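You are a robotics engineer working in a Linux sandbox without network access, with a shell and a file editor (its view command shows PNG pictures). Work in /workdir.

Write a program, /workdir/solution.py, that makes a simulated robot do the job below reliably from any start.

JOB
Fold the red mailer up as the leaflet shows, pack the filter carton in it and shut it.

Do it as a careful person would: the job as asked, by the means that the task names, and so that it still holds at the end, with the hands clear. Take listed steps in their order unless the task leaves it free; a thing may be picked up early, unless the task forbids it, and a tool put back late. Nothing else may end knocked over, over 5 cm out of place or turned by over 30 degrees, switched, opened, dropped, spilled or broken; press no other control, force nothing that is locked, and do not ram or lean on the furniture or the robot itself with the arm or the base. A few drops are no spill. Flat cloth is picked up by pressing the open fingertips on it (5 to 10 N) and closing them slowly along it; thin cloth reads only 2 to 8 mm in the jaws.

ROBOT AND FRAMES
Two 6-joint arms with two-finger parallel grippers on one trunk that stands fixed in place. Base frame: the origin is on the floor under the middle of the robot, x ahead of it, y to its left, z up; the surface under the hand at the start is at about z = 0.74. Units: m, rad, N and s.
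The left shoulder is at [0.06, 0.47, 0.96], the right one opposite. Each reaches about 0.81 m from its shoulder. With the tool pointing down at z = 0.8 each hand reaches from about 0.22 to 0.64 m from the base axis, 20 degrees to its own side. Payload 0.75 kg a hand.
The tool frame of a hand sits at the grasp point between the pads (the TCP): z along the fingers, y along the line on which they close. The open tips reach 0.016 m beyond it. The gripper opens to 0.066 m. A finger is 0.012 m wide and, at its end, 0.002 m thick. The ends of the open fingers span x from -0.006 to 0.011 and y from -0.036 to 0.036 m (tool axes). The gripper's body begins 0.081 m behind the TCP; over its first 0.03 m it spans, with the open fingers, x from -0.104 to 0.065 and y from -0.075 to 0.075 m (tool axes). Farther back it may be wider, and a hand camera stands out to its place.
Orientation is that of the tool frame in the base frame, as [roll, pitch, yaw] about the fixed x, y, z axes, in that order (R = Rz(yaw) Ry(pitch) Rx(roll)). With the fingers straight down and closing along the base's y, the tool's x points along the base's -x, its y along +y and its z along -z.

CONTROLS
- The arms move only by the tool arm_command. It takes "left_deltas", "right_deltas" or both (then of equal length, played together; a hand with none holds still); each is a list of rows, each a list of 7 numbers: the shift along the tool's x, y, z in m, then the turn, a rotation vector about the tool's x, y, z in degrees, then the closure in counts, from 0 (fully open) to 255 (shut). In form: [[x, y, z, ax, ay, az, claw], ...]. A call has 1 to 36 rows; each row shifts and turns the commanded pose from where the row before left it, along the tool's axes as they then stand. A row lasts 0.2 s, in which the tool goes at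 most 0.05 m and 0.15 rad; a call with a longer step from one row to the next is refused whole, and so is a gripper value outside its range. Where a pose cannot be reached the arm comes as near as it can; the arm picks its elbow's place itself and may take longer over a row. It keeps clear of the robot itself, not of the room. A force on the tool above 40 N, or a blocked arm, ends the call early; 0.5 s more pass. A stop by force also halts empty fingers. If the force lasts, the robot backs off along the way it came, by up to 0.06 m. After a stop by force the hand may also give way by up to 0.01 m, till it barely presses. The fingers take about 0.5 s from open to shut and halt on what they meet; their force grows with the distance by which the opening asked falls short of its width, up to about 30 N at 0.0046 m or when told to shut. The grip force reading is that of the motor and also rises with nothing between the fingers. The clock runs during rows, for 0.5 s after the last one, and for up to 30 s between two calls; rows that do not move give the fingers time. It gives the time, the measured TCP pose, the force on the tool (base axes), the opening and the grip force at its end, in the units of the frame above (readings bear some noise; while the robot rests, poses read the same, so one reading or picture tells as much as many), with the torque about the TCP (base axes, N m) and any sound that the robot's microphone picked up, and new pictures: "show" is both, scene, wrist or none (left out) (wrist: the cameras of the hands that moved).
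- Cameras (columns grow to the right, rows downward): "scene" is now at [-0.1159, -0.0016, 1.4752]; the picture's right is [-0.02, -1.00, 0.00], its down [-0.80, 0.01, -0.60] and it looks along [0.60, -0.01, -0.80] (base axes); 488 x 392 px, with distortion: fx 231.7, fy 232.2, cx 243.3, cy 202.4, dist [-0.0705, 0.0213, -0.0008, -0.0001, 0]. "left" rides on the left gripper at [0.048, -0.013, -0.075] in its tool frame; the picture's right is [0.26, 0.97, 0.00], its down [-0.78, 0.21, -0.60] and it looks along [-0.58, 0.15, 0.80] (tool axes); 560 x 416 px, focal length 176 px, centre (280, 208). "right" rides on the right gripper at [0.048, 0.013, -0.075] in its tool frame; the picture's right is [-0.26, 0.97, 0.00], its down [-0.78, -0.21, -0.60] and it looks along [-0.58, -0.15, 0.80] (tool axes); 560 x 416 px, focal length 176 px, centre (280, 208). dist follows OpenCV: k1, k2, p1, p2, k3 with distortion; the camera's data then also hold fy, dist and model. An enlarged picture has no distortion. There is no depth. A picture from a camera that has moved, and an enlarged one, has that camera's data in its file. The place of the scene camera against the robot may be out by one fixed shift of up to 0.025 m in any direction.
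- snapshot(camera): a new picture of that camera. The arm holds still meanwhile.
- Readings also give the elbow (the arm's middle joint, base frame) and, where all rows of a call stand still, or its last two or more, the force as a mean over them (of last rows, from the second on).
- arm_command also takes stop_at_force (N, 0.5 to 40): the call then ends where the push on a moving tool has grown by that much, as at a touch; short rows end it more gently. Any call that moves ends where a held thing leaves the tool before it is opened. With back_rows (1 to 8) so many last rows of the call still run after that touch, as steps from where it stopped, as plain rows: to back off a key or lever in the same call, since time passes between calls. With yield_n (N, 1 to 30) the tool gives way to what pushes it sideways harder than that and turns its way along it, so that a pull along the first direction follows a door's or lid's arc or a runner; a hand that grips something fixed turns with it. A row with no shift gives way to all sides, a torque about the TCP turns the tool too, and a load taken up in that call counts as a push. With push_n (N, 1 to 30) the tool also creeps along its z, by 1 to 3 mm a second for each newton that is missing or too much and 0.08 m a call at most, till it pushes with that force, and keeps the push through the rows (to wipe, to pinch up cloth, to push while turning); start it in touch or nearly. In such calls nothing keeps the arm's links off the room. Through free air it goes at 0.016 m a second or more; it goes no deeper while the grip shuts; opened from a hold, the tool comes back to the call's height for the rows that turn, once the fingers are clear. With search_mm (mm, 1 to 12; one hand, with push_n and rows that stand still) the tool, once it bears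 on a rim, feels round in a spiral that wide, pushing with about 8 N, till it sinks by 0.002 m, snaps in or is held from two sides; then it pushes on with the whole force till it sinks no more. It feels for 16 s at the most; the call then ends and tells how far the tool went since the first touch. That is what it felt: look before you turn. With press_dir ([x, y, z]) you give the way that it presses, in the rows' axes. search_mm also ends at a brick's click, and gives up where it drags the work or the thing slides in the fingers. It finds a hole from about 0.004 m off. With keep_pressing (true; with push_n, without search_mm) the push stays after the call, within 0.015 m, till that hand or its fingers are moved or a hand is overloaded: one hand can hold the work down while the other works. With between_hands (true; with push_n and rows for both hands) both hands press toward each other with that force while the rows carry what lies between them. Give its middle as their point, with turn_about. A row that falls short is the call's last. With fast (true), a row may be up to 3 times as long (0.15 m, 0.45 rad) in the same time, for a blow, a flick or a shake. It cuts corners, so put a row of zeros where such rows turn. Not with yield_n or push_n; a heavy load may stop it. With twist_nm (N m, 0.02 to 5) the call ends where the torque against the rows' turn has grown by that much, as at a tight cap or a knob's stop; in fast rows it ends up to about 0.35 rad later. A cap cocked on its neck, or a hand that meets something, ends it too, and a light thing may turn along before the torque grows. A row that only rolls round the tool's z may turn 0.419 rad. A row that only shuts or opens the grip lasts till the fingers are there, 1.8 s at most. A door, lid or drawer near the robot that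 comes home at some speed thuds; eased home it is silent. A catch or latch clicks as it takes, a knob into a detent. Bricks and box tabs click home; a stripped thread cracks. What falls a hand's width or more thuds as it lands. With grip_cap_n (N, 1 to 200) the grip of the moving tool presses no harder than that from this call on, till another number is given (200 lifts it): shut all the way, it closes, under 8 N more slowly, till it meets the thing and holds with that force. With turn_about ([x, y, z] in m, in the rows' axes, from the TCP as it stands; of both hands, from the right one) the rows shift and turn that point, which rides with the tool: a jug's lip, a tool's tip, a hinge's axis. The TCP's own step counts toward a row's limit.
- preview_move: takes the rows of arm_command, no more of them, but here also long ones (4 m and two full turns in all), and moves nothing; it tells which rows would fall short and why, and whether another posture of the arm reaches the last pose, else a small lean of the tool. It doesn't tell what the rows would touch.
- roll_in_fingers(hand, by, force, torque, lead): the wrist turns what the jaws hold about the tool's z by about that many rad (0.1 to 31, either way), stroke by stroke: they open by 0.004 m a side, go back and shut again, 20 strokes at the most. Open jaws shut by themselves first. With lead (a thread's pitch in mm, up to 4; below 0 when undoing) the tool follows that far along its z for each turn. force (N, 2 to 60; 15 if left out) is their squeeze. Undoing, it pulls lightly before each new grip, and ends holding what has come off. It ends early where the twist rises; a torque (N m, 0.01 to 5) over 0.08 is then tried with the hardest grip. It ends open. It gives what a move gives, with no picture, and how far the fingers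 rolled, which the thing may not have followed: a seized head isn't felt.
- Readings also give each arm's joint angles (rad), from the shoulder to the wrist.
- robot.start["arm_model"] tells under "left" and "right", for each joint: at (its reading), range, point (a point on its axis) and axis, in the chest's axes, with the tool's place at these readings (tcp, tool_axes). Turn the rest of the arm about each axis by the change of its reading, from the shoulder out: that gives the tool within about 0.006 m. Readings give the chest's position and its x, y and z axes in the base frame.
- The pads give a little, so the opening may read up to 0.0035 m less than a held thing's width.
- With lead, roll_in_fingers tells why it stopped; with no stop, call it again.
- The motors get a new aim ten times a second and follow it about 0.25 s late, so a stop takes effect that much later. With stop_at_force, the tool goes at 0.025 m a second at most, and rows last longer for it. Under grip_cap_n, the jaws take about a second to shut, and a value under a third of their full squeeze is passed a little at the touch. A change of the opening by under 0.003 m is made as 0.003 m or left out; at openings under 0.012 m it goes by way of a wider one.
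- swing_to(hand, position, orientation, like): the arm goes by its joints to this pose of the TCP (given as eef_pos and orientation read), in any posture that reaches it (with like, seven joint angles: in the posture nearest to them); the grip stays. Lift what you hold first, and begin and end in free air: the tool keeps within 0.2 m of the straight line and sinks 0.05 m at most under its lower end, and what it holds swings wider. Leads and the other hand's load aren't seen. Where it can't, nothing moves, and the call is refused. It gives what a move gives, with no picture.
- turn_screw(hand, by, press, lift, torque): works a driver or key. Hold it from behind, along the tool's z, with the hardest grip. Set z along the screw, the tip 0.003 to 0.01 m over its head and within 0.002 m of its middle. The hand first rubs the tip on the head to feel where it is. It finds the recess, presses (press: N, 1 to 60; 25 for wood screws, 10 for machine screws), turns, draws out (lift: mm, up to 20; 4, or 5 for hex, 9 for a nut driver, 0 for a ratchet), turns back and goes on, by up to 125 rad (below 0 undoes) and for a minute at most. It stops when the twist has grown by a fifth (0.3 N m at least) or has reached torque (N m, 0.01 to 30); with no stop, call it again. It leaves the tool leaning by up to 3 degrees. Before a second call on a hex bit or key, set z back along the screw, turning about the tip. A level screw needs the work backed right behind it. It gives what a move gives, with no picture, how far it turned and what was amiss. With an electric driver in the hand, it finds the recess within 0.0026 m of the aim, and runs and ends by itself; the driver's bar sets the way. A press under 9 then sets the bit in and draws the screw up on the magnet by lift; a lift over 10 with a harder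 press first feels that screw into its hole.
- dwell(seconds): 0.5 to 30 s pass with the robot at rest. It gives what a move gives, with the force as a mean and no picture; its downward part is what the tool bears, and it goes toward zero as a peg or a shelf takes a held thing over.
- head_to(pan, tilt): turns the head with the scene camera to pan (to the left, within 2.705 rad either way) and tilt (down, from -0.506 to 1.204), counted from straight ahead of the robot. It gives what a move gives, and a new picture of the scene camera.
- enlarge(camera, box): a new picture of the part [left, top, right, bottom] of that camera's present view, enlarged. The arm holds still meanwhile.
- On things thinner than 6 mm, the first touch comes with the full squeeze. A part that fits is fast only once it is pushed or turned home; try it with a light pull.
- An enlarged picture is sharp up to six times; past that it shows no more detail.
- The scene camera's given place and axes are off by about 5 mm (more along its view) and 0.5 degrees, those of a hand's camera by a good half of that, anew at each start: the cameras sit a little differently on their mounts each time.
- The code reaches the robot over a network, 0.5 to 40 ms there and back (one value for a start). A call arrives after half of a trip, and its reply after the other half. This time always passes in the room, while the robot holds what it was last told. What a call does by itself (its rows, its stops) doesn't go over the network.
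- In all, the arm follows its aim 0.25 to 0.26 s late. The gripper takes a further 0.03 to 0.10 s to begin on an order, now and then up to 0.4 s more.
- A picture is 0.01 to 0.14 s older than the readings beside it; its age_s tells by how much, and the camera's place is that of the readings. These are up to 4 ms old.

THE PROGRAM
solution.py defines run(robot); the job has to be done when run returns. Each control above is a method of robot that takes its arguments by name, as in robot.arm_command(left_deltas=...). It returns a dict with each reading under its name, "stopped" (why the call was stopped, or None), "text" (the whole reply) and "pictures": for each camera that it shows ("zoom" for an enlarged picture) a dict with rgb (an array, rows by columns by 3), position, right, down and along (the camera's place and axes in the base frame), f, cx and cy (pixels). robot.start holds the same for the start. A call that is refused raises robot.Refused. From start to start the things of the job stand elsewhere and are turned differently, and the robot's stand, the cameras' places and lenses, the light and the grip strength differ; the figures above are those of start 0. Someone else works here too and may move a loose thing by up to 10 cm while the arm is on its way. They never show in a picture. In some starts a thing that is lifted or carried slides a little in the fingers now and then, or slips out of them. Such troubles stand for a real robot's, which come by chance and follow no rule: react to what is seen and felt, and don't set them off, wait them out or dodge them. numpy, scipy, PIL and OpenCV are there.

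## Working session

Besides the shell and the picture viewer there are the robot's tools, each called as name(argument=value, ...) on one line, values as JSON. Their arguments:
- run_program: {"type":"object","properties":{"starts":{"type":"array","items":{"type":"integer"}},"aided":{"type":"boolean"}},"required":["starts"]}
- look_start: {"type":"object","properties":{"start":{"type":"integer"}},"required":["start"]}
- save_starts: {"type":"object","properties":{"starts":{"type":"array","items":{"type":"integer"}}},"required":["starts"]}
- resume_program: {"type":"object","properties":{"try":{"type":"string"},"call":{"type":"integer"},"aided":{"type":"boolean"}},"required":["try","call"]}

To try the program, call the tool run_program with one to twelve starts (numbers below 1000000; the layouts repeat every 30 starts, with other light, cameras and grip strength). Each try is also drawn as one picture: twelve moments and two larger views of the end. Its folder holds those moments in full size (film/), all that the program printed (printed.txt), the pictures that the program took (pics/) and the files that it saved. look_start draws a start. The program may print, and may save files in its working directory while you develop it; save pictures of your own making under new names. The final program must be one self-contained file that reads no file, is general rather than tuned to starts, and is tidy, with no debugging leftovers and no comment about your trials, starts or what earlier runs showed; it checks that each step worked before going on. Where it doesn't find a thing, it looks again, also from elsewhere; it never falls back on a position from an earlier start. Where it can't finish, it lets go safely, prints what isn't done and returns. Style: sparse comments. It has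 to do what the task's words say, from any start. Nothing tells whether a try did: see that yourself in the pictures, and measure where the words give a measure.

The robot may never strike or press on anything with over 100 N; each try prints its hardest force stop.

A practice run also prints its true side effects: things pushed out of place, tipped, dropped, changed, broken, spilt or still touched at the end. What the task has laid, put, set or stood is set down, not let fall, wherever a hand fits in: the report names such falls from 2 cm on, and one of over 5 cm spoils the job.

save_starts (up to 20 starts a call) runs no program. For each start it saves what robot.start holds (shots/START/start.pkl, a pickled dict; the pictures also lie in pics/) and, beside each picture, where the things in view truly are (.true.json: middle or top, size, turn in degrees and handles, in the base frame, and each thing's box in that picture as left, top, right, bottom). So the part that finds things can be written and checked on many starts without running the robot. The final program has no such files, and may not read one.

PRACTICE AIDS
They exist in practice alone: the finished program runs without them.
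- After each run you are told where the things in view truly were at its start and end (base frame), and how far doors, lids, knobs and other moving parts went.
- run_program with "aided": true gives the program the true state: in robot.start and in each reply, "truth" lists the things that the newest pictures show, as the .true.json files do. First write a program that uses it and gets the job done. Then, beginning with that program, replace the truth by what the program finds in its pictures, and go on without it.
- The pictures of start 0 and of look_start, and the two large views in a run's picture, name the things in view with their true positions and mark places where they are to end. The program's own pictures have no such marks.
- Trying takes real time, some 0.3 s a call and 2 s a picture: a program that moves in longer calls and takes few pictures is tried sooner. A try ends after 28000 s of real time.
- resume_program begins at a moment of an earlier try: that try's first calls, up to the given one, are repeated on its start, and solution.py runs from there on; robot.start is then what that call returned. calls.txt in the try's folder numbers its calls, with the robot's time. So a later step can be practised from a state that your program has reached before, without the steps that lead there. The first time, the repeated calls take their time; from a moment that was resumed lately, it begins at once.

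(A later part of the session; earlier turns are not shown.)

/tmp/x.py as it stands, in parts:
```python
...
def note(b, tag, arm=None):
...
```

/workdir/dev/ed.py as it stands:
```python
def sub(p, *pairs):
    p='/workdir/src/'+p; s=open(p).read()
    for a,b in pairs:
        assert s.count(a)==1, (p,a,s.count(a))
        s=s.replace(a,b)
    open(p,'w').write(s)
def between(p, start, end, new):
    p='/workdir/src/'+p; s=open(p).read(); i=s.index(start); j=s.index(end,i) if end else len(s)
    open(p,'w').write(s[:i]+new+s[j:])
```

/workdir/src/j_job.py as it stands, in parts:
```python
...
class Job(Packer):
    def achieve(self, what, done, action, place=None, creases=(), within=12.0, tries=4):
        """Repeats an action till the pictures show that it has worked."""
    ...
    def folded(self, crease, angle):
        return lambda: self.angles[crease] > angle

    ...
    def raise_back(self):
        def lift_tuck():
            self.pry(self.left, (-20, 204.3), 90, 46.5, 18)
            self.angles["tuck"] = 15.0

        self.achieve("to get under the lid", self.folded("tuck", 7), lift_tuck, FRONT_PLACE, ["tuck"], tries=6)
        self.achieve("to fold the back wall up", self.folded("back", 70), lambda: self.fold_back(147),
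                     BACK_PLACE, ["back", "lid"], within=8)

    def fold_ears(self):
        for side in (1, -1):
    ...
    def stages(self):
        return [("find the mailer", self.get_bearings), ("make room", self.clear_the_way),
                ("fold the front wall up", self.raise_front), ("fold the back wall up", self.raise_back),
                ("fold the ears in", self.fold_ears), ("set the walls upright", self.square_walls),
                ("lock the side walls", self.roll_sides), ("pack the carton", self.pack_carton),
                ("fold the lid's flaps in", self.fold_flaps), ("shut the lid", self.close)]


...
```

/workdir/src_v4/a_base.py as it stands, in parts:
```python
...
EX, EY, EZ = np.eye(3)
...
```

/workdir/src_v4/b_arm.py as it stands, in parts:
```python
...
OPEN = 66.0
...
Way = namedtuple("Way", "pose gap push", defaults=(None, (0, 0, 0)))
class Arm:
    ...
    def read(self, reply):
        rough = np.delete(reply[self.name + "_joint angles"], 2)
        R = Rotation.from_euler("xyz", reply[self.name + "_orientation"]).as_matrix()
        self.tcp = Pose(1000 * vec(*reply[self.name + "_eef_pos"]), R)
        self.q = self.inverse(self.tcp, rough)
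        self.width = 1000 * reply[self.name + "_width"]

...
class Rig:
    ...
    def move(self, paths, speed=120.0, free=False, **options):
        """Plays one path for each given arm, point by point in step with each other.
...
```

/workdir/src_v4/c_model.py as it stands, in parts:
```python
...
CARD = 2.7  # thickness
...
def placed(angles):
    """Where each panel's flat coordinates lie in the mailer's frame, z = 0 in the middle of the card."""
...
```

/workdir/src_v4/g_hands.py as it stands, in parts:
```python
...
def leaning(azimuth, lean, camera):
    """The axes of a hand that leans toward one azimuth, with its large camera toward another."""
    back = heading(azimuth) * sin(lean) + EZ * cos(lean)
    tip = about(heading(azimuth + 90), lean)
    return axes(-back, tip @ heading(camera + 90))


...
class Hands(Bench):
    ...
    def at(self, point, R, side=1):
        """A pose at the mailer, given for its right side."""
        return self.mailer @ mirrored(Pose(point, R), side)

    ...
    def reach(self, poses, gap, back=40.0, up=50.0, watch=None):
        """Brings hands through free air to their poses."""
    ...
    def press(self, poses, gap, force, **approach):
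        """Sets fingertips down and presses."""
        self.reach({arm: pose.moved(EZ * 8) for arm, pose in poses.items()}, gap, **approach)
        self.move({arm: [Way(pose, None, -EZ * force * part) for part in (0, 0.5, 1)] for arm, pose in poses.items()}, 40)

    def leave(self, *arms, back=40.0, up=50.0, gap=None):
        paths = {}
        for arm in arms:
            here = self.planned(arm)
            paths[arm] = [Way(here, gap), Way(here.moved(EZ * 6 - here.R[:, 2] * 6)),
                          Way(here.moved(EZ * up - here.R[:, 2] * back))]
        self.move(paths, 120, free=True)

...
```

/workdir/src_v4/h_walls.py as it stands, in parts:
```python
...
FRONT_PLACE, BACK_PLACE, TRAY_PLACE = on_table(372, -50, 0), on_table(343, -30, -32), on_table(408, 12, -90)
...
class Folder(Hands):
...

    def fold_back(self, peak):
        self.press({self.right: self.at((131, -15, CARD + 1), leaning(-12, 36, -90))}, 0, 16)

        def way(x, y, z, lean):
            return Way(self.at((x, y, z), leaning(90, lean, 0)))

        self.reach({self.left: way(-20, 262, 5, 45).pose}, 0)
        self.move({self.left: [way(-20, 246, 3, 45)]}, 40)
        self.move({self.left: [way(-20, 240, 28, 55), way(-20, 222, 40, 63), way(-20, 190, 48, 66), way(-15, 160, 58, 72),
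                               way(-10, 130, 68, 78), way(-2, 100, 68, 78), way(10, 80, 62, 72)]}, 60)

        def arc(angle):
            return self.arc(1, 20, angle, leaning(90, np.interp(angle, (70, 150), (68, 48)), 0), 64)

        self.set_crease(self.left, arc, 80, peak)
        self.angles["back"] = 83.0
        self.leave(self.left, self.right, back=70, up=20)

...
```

```bash
cd /workdir && python3 - <<'EOF'
exec(open('dev/ed.py').read())
between('h_walls.py','    def fold_back(self, peak):','        def arc(angle):\n            return self.arc(1, 20','''    def hold_side_wall(self):
        self.press({self.right: self.at((131, -15, CARD + 1), leaning(-12, 36, -90))}, 0, 16)

    def lift_lid(self, peak=72):
        """Raises the lid on the flat of one open finger under the tuck flap, which bends the back wall's crease."""
        def way(point, lean):
            R = leaning(90, lean, 0)
            return Way(self.at(point + OPEN / 2 * R[:, 1] * np.sign(R[2, 1]), R))

        def arc(angle, radius=36):
            give = min(angle, 20)
            bent = {"back": angle, "lid": self.angles["lid"] + 0.55 * give, "tuck": self.angles["tuck"] + 0.15 * give}
            point = placed(bent)["tuck"]((-20, 204.3 + radius + angle / 40, -CARD / 2))
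            return way(point, np.interp(angle, (0, 20), (55, 68)))

        self.hold_side_wall()
        start = self.angles["back"]
        under = placed(self.angles)["tuck"]((-20, 204.3 + 36, 0)) * (1, 1, 0) + 3 * EZ
        self.reach({self.left: way(under + (0, 22, 2), 55).pose}, OPEN)
        self.move({self.left: [way(under, 55)]}, 40)
        self.note("under", self.left)
        self.move({self.left: [arc(angle) for angle in np.linspace(start + 2, peak, 16)]}, 70)
        self.note("lifted", self.left)
        self.move({self.left: [arc(angle) for angle in np.linspace(peak, 26, 7)] + [arc(26, 70)]}, 110)
        self.note("lowered", self.left)
        self.angles["back"] = 34.0
        self.leave(self.left, self.right, back=30, up=30)

    def fold_back(self, peak):
        def way(x, y, z, lean):
            return Way(self.at((x, y, z), leaning(90, lean, 0)))

        self.hold_side_wall()
        self.reach({self.left: way(-20, 215, 58, 70).pose}, 0, back=45, up=0)
        self.move({self.left: [way(-15, 160, 58, 72), way(-10, 130, 68, 78), way(-2, 100, 68, 78), way(10, 80, 62, 72)]}, 60)
        self.note("in", self.left)

''')
sub('j_job.py',('''        self.achieve("to fold the back wall up"''','''        self.achieve("to lift the lid", self.folded("back", 24), self.lift_lid, BACK_PLACE, ["back", "lid"], within=8)
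        self.achieve("to fold the back wall up"'''),
('''BACK_PLACE, ["back", "lid"], within=8)

    def fold_ears''','''BACK_PLACE, ["back", "lid"], within=9)

    def fold_ears'''))
EOF
cat > dev/x2.py <<'EOF'
def experiment(b):
    stages(b,3,3)
EOF
./x.sh dev/x2.py runs/058_start22/ck_c148.pkl; cat dev/reach.py
```

```text
resume at call 148
import sys, inspect
exec(open('/workdir/dev/off.py').read())
DRY=True; log=lambda *a: None; checkpoint=lambda *a,**k: None
rng=np.random.default_rng(0)
worst={}
def play(self,steps,free,lead=False,**o):
    who=[f.function for f in inspect.stack(0)[2:6] if f.function not in ('move','swing','travel','reach','press')][0]
    for a,p in steps.items():
        for q,g,push in p:
            ms=np.r_[q-a.limits[:,0],a.limits[:,1]-q,q[2]-0.22,abs(q[4])-0.1]
            key=(CUR[0],who,a.name[0]); k=ms.argmin()
            if ms[k]<worst.get(key,(9,))[0]: worst[key]=(ms[k],(['lo%d'%i for i in range(1,7)]+['hi%d'%i for i in range(1,7)]+['straight','sing'])[k],CUR[1])
        a.goal=a.q=p[-1][0]; a.gap=p[-1][1]; a.push=p[-1][2]; a.width=WIDTH[0]
    self.sounds=['click']
Job.play=play; Job.take=lambda s,r:r; Job.watch_mailer=Job.watch_carton=lambda s:None; Job.check_raised=lambda *a:True
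Job.travel=lambda s,arm,goal,**o: play(s,{arm:[(goal,arm.gap,np.zeros(3))]},True) if False else (lambda: play(s,{arm:[(goal,arm.gap,np.zeros(3))]},True))()
CUR=[None,None]; WIDTH=[9.0]
def st(**k):
    a=dict.fromkeys(CREASES,0.0)
    for n,v in k.items():
        if n in a: a[n]=v
        else:
            for s in (-1,1): a[n.replace('_',' '),s]=v
    return a
walls=dict(front=85,back=82,tuck=15); ears=dict(front=72,back=68,tuck=15,front_ear=85,back_ear=85)
tray=dict(front=89,back=89,tuck=15,front_ear=89,back_ear=89,outer=90,top=82,inner=97)
def pack(b): WIDTH[0]=49; b.carton=CARTON_PLACE; b.pack(); WIDTH[0]=9
ACT={
 'pryF':(FRONT_PLACE,12,st(),lambda b:(b.pry(b.right,(-45,-HALF_Y),-90,WALL,19),b.fold_front(140))),
 'pryT':(FRONT_PLACE,12,st(front=85),lambda b:b.pry(b.left,(-20,204.3),90,46.5,18)),
 'back':(BACK_PLACE,8,st(front=85,tuck=15),lambda b:b.fold_back(147)),
 'ears':(TRAY_PLACE,12,st(**walls),lambda b:[(b.hold_floor(-s),b.fold_ear(s,-1,142),b.fold_ear(s,1,142),b.leave(b.arm_at(-s),back=80,up=10)) for s in (1,-1)]),
 'square':(TRAY_PLACE,12,st(**ears),lambda b:(b.hold_floor(1),b.straighten(-1,1),b.straighten(-1,-1))),
 'sides':(TRAY_PLACE,12,st(**{**ears,'front':86,'back':84}),lambda b:(b.roll_side(-1),b.roll_side(1))),
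 'pack':(TRAY_PLACE,14,st(**tray),pack),
 'flaps':(TRAY_PLACE,24,st(**tray),lambda b:[(b.hold_carton(-s),b.fold_tuck(112,s),b.fold_wing(s,142),b.leave_carton(-s)) for s in (1,-1)]),
 'lid':(TRAY_PLACE,30,st(**{**tray,'tuck':56,'wing':88}),lambda b:b.shut_lid()),
}
names=sys.argv[1:] or ACT
for s in (0,2,5,13,18,25):
    b=load(f'runs/054_start{s}/ck_0.pkl'); b.robot.__dict__['dwell']=lambda **k:None
    for name in names:
        place,w,angles,f=ACT[name]
        for k in range(4):
            d=w*heading(rng.uniform(0,90)+90*k); yaw=rng.choice([-1,1])*w/2.4
            b.mailer=on_table(*(place.p+d)[:2],place.yaw+yaw); b.angles=dict(angles); CUR[:]=name,(s,np.round(d[:2]),round(yaw))
            b.park(*b.arms); f(b)
for k,v in worst.items():
    if v[0]<0.25: print(k,'%.2f'%v[0],*v[1:])
```

resume_program(try="058_start22", call=148, aided=true)

```text
start 22: the program ran to its end; ended at 376 s after 28 calls; force stops 0; side effects: none; picture: runs/060_start22/film.png
truly, at the start (base frame, m): red mailer middle [0.335, -0.034, 0.741], turned -96.0 degrees; filter carton middle [0.509, -0.244, 0.754], turned 13.0 degrees; red mailer inside top [0.339, -0.034, 0.743], turned -96.0 degrees; red mailer left outer wall middle [0.347, 0.08, 0.741], turned to -0.0 degrees (shut 90.0, open 0.0); red mailer left wall top middle [0.35, 0.11, 0.741], turned to -0.0 degrees (shut 90.0, open 0.0); red mailer left back ear middle [0.422, 0.065, 0.741], turned to 0.0 degrees (shut 90.0, open 0.0); red mailer left front ear middle [0.27, 0.081, 0.741], turned to -0.0 degrees (shut 90.0, open 0.0); red mailer back wall middle [0.413, -0.042, 0.741], turned to -0.0 degrees (shut 90.0, open 0.0); red mailer left inner wall middle [0.353, 0.139, 0.741],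 turned to -0.0 degrees (shut 90.0, open 0.0); red mailer front wall middle [0.258, -0.026, 0.741], turned to 0.0 degrees (shut 90.0, open 0.0); red mailer left lid wing middle [0.499, 0.046, 0.741], turned to 0.0 degrees (shut 90.0, open 0.0); red mailer lid middle [0.489, -0.05, 0.741], turned to -0.0 degrees (shut 90.0, open 0.0); red mailer right outer wall middle [0.323, -0.148, 0.741], turned to -0.0 degrees (shut 90.0, open 0.0); red mailer right back ear middle [0.4, -0.148, 0.741], turned to 0.0 degrees (shut 90.0, open 0.0); red mailer right front ear middle [0.248, -0.133, 0.741], turned to -0.0 degrees (shut 90.0, open 0.0); red mailer right inner wall middle [0.317, -0.207, 0.741], turned to -0.0 degrees (shut 90.0, open 0.0)
truly, at the end (base frame, m): red mailer middle [0.322, -0.032, 0.742], turned -30.0 degrees; filter carton middle [0.502, -0.274, 0.754], turned 89.0 degrees; red mailer inside top [0.324, -0.028, 0.743], turned -30.0 degrees; red mailer left lid wing middle [0.269, 0.068, 0.845], turned to 0.3 degrees (shut 90.0, open 0.0); red mailer right front ear middle [0.387, -0.133, 0.766], turned to -0.8 degrees (shut 90.0, open 0.0); red mailer front wall middle [0.295, -0.079, 0.768], turned to 82.8 degrees (shut 90.0, open 0.0); red mailer tuck flap middle [0.352, 0.019, 0.916], turned to 15.2 degrees (shut 90.0, open 0.0); red mailer left back ear middle [0.258, 0.07, 0.766], turned to -4.6 degrees (shut 90.0, open 0.0); red mailer lid middle [0.352, 0.02, 0.844], turned to 1.4 degrees (shut 90.0, open 0.0); hair towel middle [0.426, 0.526, 0.763], its own corners [[0.406, 0.517, 0.745], [0.532, 0.429, 0.748], [0.517, 0.61, 0.745], [0.315, 0.662, 0.745]], 33% lying open; red mailer right lid wing middle [0.435, -0.029, 0.845], turned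 to 0.4 degrees (shut 90.0, open 0.0); red mailer right outer wall middle [0.422, -0.09, 0.742], turned to -0.0 degrees (shut 90.0, open 0.0); red mailer right wall top middle [0.447, -0.105, 0.742], turned to 1.1 degrees (shut 90.0, open 0.0); red mailer right inner wall middle [0.472, -0.119, 0.742], turned to -0.0 degrees (shut 90.0, open 0.0); red mailer left front ear middle [0.202, -0.025, 0.766], turned to -0.8 degrees (shut 90.0, open 0.0); red mailer left wall top middle [0.197, 0.041, 0.741], turned to -0.0 degrees (shut 90.0, open 0.0)
truly, parts that move: red mailer left outer wall turns from 90 (shut) to 0 (open) degrees: -0 at the start, -0.1 to 0.1 on the way, -0 at the end; red mailer left wall top turns from 90 (shut) to 0 (open) degrees: -0 at the start, -0 to -0 on the way, -0 at the end; red mailer left back ear turns from 90 (shut) to 0 (open) degrees: 0 at the start, -16.8 to 0.7 on the way, -4.6 at the end; red mailer left front ear turns from 90 (shut) to 0 (open) degrees: -0 at the start, -0.8 to -0 on the way, -0.8 at the end; red mailer back wall turns from 90 (shut) to 0 (open) degrees: -0 at the start, -0 to 143.8 on the way, 84.8 at the end; red mailer left inner wall turns from 90 (shut) to 0 (open) degrees: -0 at the start, -0 to -0 on the way, -0 at the end; red mailer front wall turns from 90 (shut) to 0 (open) degrees: 0 at the start, 0 to 82.9 on the way, 82.8 at the end; red mailer left lid wing turns from 90 (shut) to 0 (open) degrees: 0 at the start, 0 to 0.3 on the way, 0.3 at the end
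stages done; robot s 375.5
```

```bash
cd /workdir && R=$(ls -d runs/* | tail -1); echo $R; cut -c1-200 $R/log.txt
```

```text
runs/060_start22
#### stage 3 fold the back wall up
[148] == to lift the lid  | d[ 0.4 -0.7] -0 z2 t0 front=83
[155] under l [-20.4 220.4  30.3] err[-0.4  0.2  0.3] rot[-0.2 -0.1  0. ] F[ 6.5  1.8 -3.4] w65.5 | d[ 0.4 -0.7] -0 z2 t0 
[156] lifted l [-18.7  61.2 220.7] err[1.3 1.2 1.8] rot[-0.2 -0.2  0.2] F[ 0.2  1.3 -2.8] w65.8 | d[ 0.4 -0.7] -0 z2 t0 back=70 lid=12 tuck=20 Rbear=1 Rtop=1
[157] lowered l [-20.2 207.5 176.3] err[-0.2  0.7  2.4] rot[-0.1 -0.2  0.1] F[ 0.4  0.  -2.7] w65.5 | d[ 0.4 -0.7] 1 z2 t0 back=30 lid=1 tuck=16
[161] t322 SEEN [343.  -33.9] -31 h0.97 front=83 back=30 tuck=15 | off[-0.6 -0.9] 0.6 
[161] == to fold the back wall up  | d[-0.6 -0.9] 1 z2 t0 
[168] in l [12.7 84.3 63.5] err[2.7 4.3 1.5] rot[-0.2 -0.1  0.2] F[-1.3  3.7 -2.2] w0.0 | d[-0.6 -0.9] 1 z4 t2 back=62 lid=2 Router=2
[170] peak l [21.3 -0.7 42.8] err[1.3 2.  4. ] rot[-0.  -0.2  0. ] F[-12.7   8.1   9.4] w0.0 | d[-0.4 -3.2] 1 z2 t0 back=140 lid=8 Lbear=-5 Rbear=-6 Router=-0
[171] dwelt l [21.4 -3.4 40.6] err[ 1.4 -0.7  1.7] rot[ 0.  -0.2 -0.2] F[-4.   3.2  5.4] w0.0 | d[-1.2 -3.7] 2 z2 t0 back=144 lid=6 Lbear=-17 Rbear=-17
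[172] released l [20.4 76.4 61.2] err[0.4 1.  2. ] rot[ 0.  -0.3  0. ] F[-5.8 -1.2  1.9] w0.0 | d[-1.2 -3.7] 2 z2 t0 back=85 lid=2 Lbear=-5 Rbear=-5
[176] t376 SEEN [341.6 -36. ] -30 h0.96 front=83 back=85 tuck=16 Lbear=-4 Rbear=-5 | off[-1.2 -1.1] 0.5 
== checkpoint 3 at call 176, t=375.5
done: calls 176 real 121
```

```bash
cd /workdir && wc -l src/* && cat src/a_base.py src/b_arm.py
```

```text
  107 src/a_base.py
  258 src/b_arm.py
  113 src/c_model.py
  323 src/d_vision.py
  204 src/e_bench.py
  145 src/g_hands.py
  239 src/h_walls.py
  153 src/i_lid.py
  129 src/j_job.py
 1671 total
"""Folds the red mailer, packs the filter carton in it and shuts it.

Lengths are in mm. Joint angles are in rad, all other angles in degrees.
The mailer's frame has its origin under the middle of the floor, x along the
long side and y toward the lid.
"""
import re
from collections import namedtuple
from functools import cached_property

import cv2
import numpy as np
from scipy import ndimage
from scipy.optimize import least_squares
from scipy.spatial import cKDTree
from scipy.spatial.transform import Rotation

TABLE = 740.0
EX, EY, EZ = np.eye(3)


class Failure(Exception):
    """A step could not be done."""


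class Stopped(Failure):
    """A move ended early, so that the step has to be tried again."""


def vec(*values):
    return np.array(values, float)


def unit(v):
    return np.asarray(v, float) / np.linalg.norm(v)


def sin(deg):
    return np.sin(np.radians(deg))


def cos(deg):
    return np.cos(np.radians(deg))


def wrap(deg):
    return (deg + 180.0) % 360.0 - 180.0


def turn(rotvec):
    return cv2.Rodrigues(np.array(rotvec, float))[0]


def about(axis, deg):
    return turn(unit(axis) * np.radians(deg))


def rotvec_of(R):
    return Rotation.from_matrix(R).as_rotvec()


class Pose:
    """A rigid transform."""

    def __init__(self, p=(0, 0, 0), R=np.eye(3)):
        self.p, self.R = np.array(p, float), np.array(R, float)

    def __matmul__(self, other):
        return Pose(self.p + self.R @ other.p, self.R @ other.R)

    def __call__(self, points):
        return np.asarray(points, float) @ self.R.T + self.p

    def inv(self):
        return Pose(-self.R.T @ self.p, self.R.T)

    def moved(self, shift):
        return Pose(self.p + shift, self.R)

    def toward(self, other, part):
        step = turn(part * rotvec_of(self.R.T @ other.R))
        return Pose(self.p + part * (other.p - self.p), self.R @ step)

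    def twist(self):
        return np.r_[self.p, rotvec_of(self.R)]

    @property
    def yaw(self):
        return np.degrees(np.arctan2(self.R[1, 0], self.R[0, 0]))


def small_pose(twist):
    return Pose(twist[:3], turn(twist[3:]))


def on_table(x, y, yaw):
    return Pose((x, y, TABLE), about(EZ, yaw))


def axes(along, closing):
    """The hand's axes for fingers that point along one direction and close along another."""
    z = unit(along)
    y = unit(closing - z * np.dot(closing, z))
    return np.column_stack([np.cross(y, z), y, z])


DOWN = axes(-EZ, EY)


# ---------------------------------------------------------------- the arms

UPPER_ARM = vec(59.5, 0, 300)
FOREARM, WRIST_TO_TCP = 300.0, 199.7
TIP = Pose((3.5, 0, 16))  # midway between the ends of the fingers
OPEN = 66.0
STIFFNESS = vec(150, 330, 280, 30, 90, 15)  # N m / rad
DROOP = np.radians([0, 0.2, 0.12, 0.6, 0.2, 1.4])  # per N m of gravity
PLAY = np.radians([0.19, 0.47, 0.43, 0.16, 0.24, 0.18])  # half the band in which friction holds a joint
PLAY_PER_LOAD = np.radians([0, 0.087, 0, 0, 0, 0])
ROW_TIME, MAX_ROWS = 0.2, 36
READY = vec(0, 0, 1.5, 0, 1.5, 0)


def block(*spans, step=12.0):
    """Points on the faces of a box."""
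    ticks = [np.linspace(a, b, max(2, int((b - a) / step) + 2)) for a, b in spans]
    grid = np.stack(np.meshgrid(*ticks), -1).reshape(-1, 3)
    return grid[np.any((grid == grid.min(0)) | (grid == grid.max(0)), axis=1)]


# The hand's shape, counted from the fingertips.
PALM = np.concatenate([block((-29, 22), (-75, 75), (-127, -97)), block((-108, -29), (-21, 21), (-156, -97)),
                       block((27, 62), (-25, 25), (-116, -81)), block((-29, 22), (-30, 30), (-230, -127), step=20)])
FINGER = np.array([(x, y, -back) for back, e in ((b, min(b, 70)) for b in range(0, 98, 6))
                   for x in np.linspace(-4.8 - 0.31 * e, 4.9 + 0.2 * e, 3) for y in (0, 2 + 0.4 * e)])

# A point of a path: the pose of the fingertips, their opening and the force they exert.
Way = namedtuple("Way", "pose gap push", defaults=(None, (0, 0, 0)))


class Arm:
    """One arm: its kinematics, its calibration and what its motors were last told."""

    def __init__(self, name, start):
        self.name = name
        self.sign = 1 if name == "right" else -1
        model = start["arm_model"][name]
        self.shoulder = 1000 * (vec(*model["point"][1]) + start["chest position"])
        self.limits = np.delete(model["range"], 2, axis=0)
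        self.stand, self.offsets, self.hand, self.lens = Pose(), np.zeros(6), TIP, None
        self.gap, self.push = OPEN, np.zeros(3)
        self.read(start)
        self.lose_aim()

    def chain(self, q):
        """The joints' axes, a point on each, and the TCP, as the motors count them."""
        spin = EZ * self.sign
        R, joint_axes, frames = np.eye(3), [], []
        for axis, angle in zip((spin, EY, EY, spin, EY, spin), q):
            joint_axes.append(R @ axis)
            R = R @ turn(axis * angle)
            frames.append(R)
        elbow = self.shoulder + frames[1] @ UPPER_ARM
        wrist = elbow + frames[2][:, 2] * FOREARM
        points = [self.shoulder, self.shoulder, elbow, wrist, wrist, wrist]
        return np.array(joint_axes), np.array(points), Pose(wrist + R[:, 2] * WRIST_TO_TCP, R)

    def forward(self, q):
        return self.chain(q)[2]

    def inverse(self, tcp, near, flips=(1, -1)):
        w = tcp.p - tcp.R[:, 2] * WRIST_TO_TCP - self.shoulder
        upper, bend = np.linalg.norm(UPPER_ARM), np.arctan2(UPPER_ARM[0], UPPER_ARM[2])
        elbow = np.arccos(np.clip((w @ w - upper**2 - FOREARM**2) / (2 * upper * FOREARM), -1, 1))
        heading = np.arctan2(w[1], w[0])
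        lean = np.arctan2(np.hypot(w[0], w[1]), w[2])
        lean -= np.arctan2(FOREARM * np.sin(elbow), upper + FOREARM * np.cos(elbow))
        M = (turn(EZ * heading) @ turn(EY * (lean + elbow))).T @ tcp.R
        options = []
        for flip in flips:
            q = vec(self.sign * heading, lean - bend, elbow + bend,
                    self.sign * np.arctan2(flip * M[1, 2], flip * M[0, 2]),
                    flip * np.arccos(np.clip(M[2, 2], -1, 1)),
                    self.sign * np.arctan2(flip * M[2, 1], -flip * M[2, 0]))
            options.append(near + (q - near + np.pi) % (2 * np.pi) - np.pi)
        return min(options, key=lambda q: np.abs(q - near).sum())

    def flange(self, q):
        return self.stand @ self.forward(q + self.offsets)

    def joints_for(self, pose, near=READY):
        tcp = self.stand.inv() @ pose @ self.hand.inv()
        return self.inverse(tcp, near + self.offsets, (1,)) - self.offsets

    def hull(self, q, gap):
        """Points on the fingers, and points on the rest of the hand and on the forearm."""
        _, points, tcp = self.chain(q + self.offsets)
        hand = self.stand @ tcp @ self.hand
        forearm = np.linspace(points[3], points[2], 12)[:, None] + 25 * np.r_[np.eye(3), -np.eye(3)]
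        fingers = np.concatenate([(FINGER + EY * gap / 2) * (1, s, 1) for s in (-1, 1)])
        return hand(fingers), np.concatenate([hand(PALM), self.stand(forearm.reshape(-1, 3))])

    def margin(self, q):
        """How far the joints are from their ends and from a straight elbow."""
        return min((q - self.limits[:, 0]).min(), (self.limits[:, 1] - q).min(), q[2] - 0.22)

    @property
    def pose(self):
        return self.flange(self.q) @ self.hand

    def sag(self, q):
        """How far gravity draws each joint from its aim, and the joint's play."""
        joint_axes, points, tcp = self.chain(q)
        shoulder, elbow, wrist = points[1:4]
        masses = ((1, 0.80, shoulder + 0.68 * (elbow - shoulder)),
                  (2, 0.73, elbow + 0.62 * (wrist - elbow)),
                  (5, 0.76, tcp((-12, 0, -110))))
        torque = np.zeros(6)
        for last, mass, centre in masses:
            lever = np.cross(joint_axes, centre - points)[:last + 1, 2]
            torque[:last + 1] -= 9.8e-3 * mass * lever
        return DROOP * torque, PLAY + PLAY_PER_LOAD * np.abs(torque)

    def aim_for(self, q, direction, push):
        """The aim that takes the joints to q, moving in the given directions and exerting a force."""
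        droop, play = self.sag(q)
        joint_axes, points, tcp = self.chain(q)
        torque = 1e-3 * np.cross(joint_axes, tcp(TIP.p) - points) @ push
        return q - droop + direction * play + torque / STIFFNESS

    def read(self, reply):
        rough = np.delete(reply[self.name + "_joint angles"], 2)
        R = Rotation.from_euler("xyz", reply[self.name + "_orientation"]).as_matrix()
        self.tcp = Pose(1000 * vec(*reply[self.name + "_eef_pos"]), R)
        self.q = self.inverse(self.tcp, rough)
        self.width = 1000 * reply[self.name + "_width"]

    def lose_aim(self):
        """Start afresh from the measured pose where the commanded one isn't known."""
        self.aim = self.q - self.sag(self.q)[0]
        self.direction, self.push, self.doubt = np.zeros(6), np.zeros(3), 1.0
        self.goal = self.q.copy()

    def expected(self, q, aims):
        """Where the joints come to rest in free air after these aims."""
        for aim in aims:
            droop, play = self.sag(q)
            q = np.clip(q, aim + droop - play, aim + droop + play)
        return q


def between(route, step):
    return [a + (b - a) * k / count for a, b in zip(route, route[1:])
            for count in [int(np.abs(b - a).max() / step) + 1] for k in range(1, count + 1)]


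class Rig:
    """Moves the arms along paths, making up for their sag and friction."""

    def __init__(self, robot):
        self.robot = robot
        self.left, self.right = Arm("left", robot.start), Arm("right", robot.start)
        self.arms = (self.left, self.right)
        self.reply, self.sounds, self.carrying = robot.start, [], None

    def other(self, arm):
        return self.left if arm is self.right else self.right

    def take(self, reply):
        self.reply = reply
        self.sounds = self.sounds + re.findall(r"\w+", str(reply.get("heard", "")))
        for arm in self.arms:
            arm.read(reply)
        return reply

    def move(self, paths, speed=120.0, free=False, **options):
        """Plays one path for each given arm, point by point in step with each other.

        With free, the hands touch nothing heavy, so the miss at the end tells about the aim.
        """
        steps = {arm: [] for arm in paths}
        last = {arm: Way(arm.flange(arm.goal) @ arm.hand, arm.gap, arm.push) for arm in paths}
        for k in range(max(map(len, paths.values()))):
            ways = {arm: path[min(k, len(path) - 1)] for arm, path in paths.items()}
            count = max(self.rows_between(last[arm].pose, ways[arm].pose, speed) for arm in paths)
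            for arm, way in ways.items():
                way = Way(way.pose, last[arm].gap if way.gap is None else way.gap, vec(*way.push))
                for part in np.arange(1, count + 1) / count:
                    near = steps[arm][-1][0] if steps[arm] else arm.goal
                    q = arm.joints_for(last[arm].pose.toward(way.pose, part), near)
                    steps[arm].append((q, way.gap, last[arm].push + part * (way.push - last[arm].push)))
                last[arm] = way
        return self.play(steps, free, lead=speed < 100, **options)

    def swing(self, arm, route, speed=0.7, **options):
        """Takes an arm through free air from one set of joints to the next."""
        joints = between([arm.goal, *route], speed * ROW_TIME) + route[-1:] * (3 if "show" in options else 0)
        return self.play({arm: [(q, arm.gap, np.zeros(3)) for q in joints]}, True, **options)

    @staticmethod
    def rows_between(a, b, speed):
        angle = np.linalg.norm(rotvec_of(a.R.T @ b.R))
        by_turn = angle / min(0.12, speed * ROW_TIME / 110)
        return int(max(np.linalg.norm(b.p - a.p) / (speed * ROW_TIME), by_turn) - 1e-6) + 1

    def play(self, steps, free, lead=False, **options):
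        for arm, path in steps.items():
            if min(arm.margin(q) for q, _, _ in path) < 0.02:
                raise Stopped(f"the {arm.name} arm cannot reach where it has to go")
        rows = {arm: [] for arm in steps}
        now = {arm: (arm.goal, arm.direction, arm.gap, arm.push) for arm in steps}
        for k in range(len(next(iter(steps.values())))):
            turned = {arm: np.where(np.abs(path[k][0] - now[arm][0]) > 4e-4,
                                    np.sign(path[k][0] - now[arm][0]), now[arm][1]) for arm, path in steps.items()}
            # Joints that reverse first take up their play, while the hand stands still.
            if lead and any(np.any((turned[a] != now[a][1])[1:3] & (np.abs(steps[a][k][0] - now[a][0])[1:3] > 3e-3))
                            for a in steps):
                for arm, (q, _, gap, push) in now.items():
                    rows[arm].append((arm.aim_for(q, turned[arm], push), gap))
            for arm, path in steps.items():
                q, gap, push = path[k]
                rows[arm].append((arm.aim_for(q, turned[arm], push), gap))
                now[arm] = (q, turned[arm], gap, push)
        expected = {arm: arm.expected(arm.q, [aim for aim, _ in rows[arm]]) for arm in steps}
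        for arm, state in now.items():
            arm.goal, arm.direction, arm.gap, arm.push = state
        self.send(rows, options)
        for arm in steps:
            if free and not arm.push.any():
                miss = arm.q - expected[arm]
                arm.aim = arm.aim + arm.doubt * miss
                arm.doubt = max(0.35, 0.7 * arm.doubt)
        return self.reply

    def send(self, rows, options):
        deltas, source = {arm: [] for arm in rows}, []
        for k in range(len(next(iter(rows.values())))):
            spans = {arm: (arm.forward(arm.aim), arm.forward(path[k][0])) for arm, path in rows.items()}
            twists = [(a.inv() @ b).twist() for a, b in spans.values()]
            parts = int(max(max(np.linalg.norm(t[:3]) / 48, np.linalg.norm(t[3:]) / 0.145) for t in twists)) + 1
            source += [k] * parts
            for arm, (a, b) in spans.items():
                arm.aim, gap = rows[arm][k]
                claw = float(np.clip(255 * (1 - gap / OPEN), 0, 255))
                for i in range(parts):
                    t = (a.toward(b, i / parts).inv() @ a.toward(b, (i + 1) / parts)).twist()
                    deltas[arm].append([*map(float, t[:3] / 1000), *map(float, np.degrees(t[3:])), claw])
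        for first in range(0, len(source), MAX_ROWS):
            call = {arm.name + "_deltas": d[first:first + MAX_ROWS] for arm, d in deltas.items()}
            extra = {k: v for k, v in options.items() if k != "show" or first + MAX_ROWS >= len(source)}
            reply = self.take(self.robot.arm_command(**call, **extra))
            short = [f"{key}: {reply[key]}" for key in reply if " hand " in key and "row" in str(reply[key])]
            # A flap that slides out between the fingers ends the call too, and that does no harm.
            slid = re.search(r"row (\d+).*left the tool", reply["stopped"] or "")
            if slid and not self.carrying:
                for arm in rows:
                    arm.aim, arm.doubt = arm.q - arm.sag(arm.q)[0], 1.0
                k = source[min(first + int(slid.group(1)), len(source)) - 1]
                return self.send({arm: path[k:] for arm, path in rows.items()}, options)
            if reply["stopped"] or short:
                for arm in self.arms:
                    if reply["stopped"] or any(text.startswith(arm.name) for text in short):
                        arm.lose_aim()
                raise Stopped(reply["stopped"] or short[0])
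```

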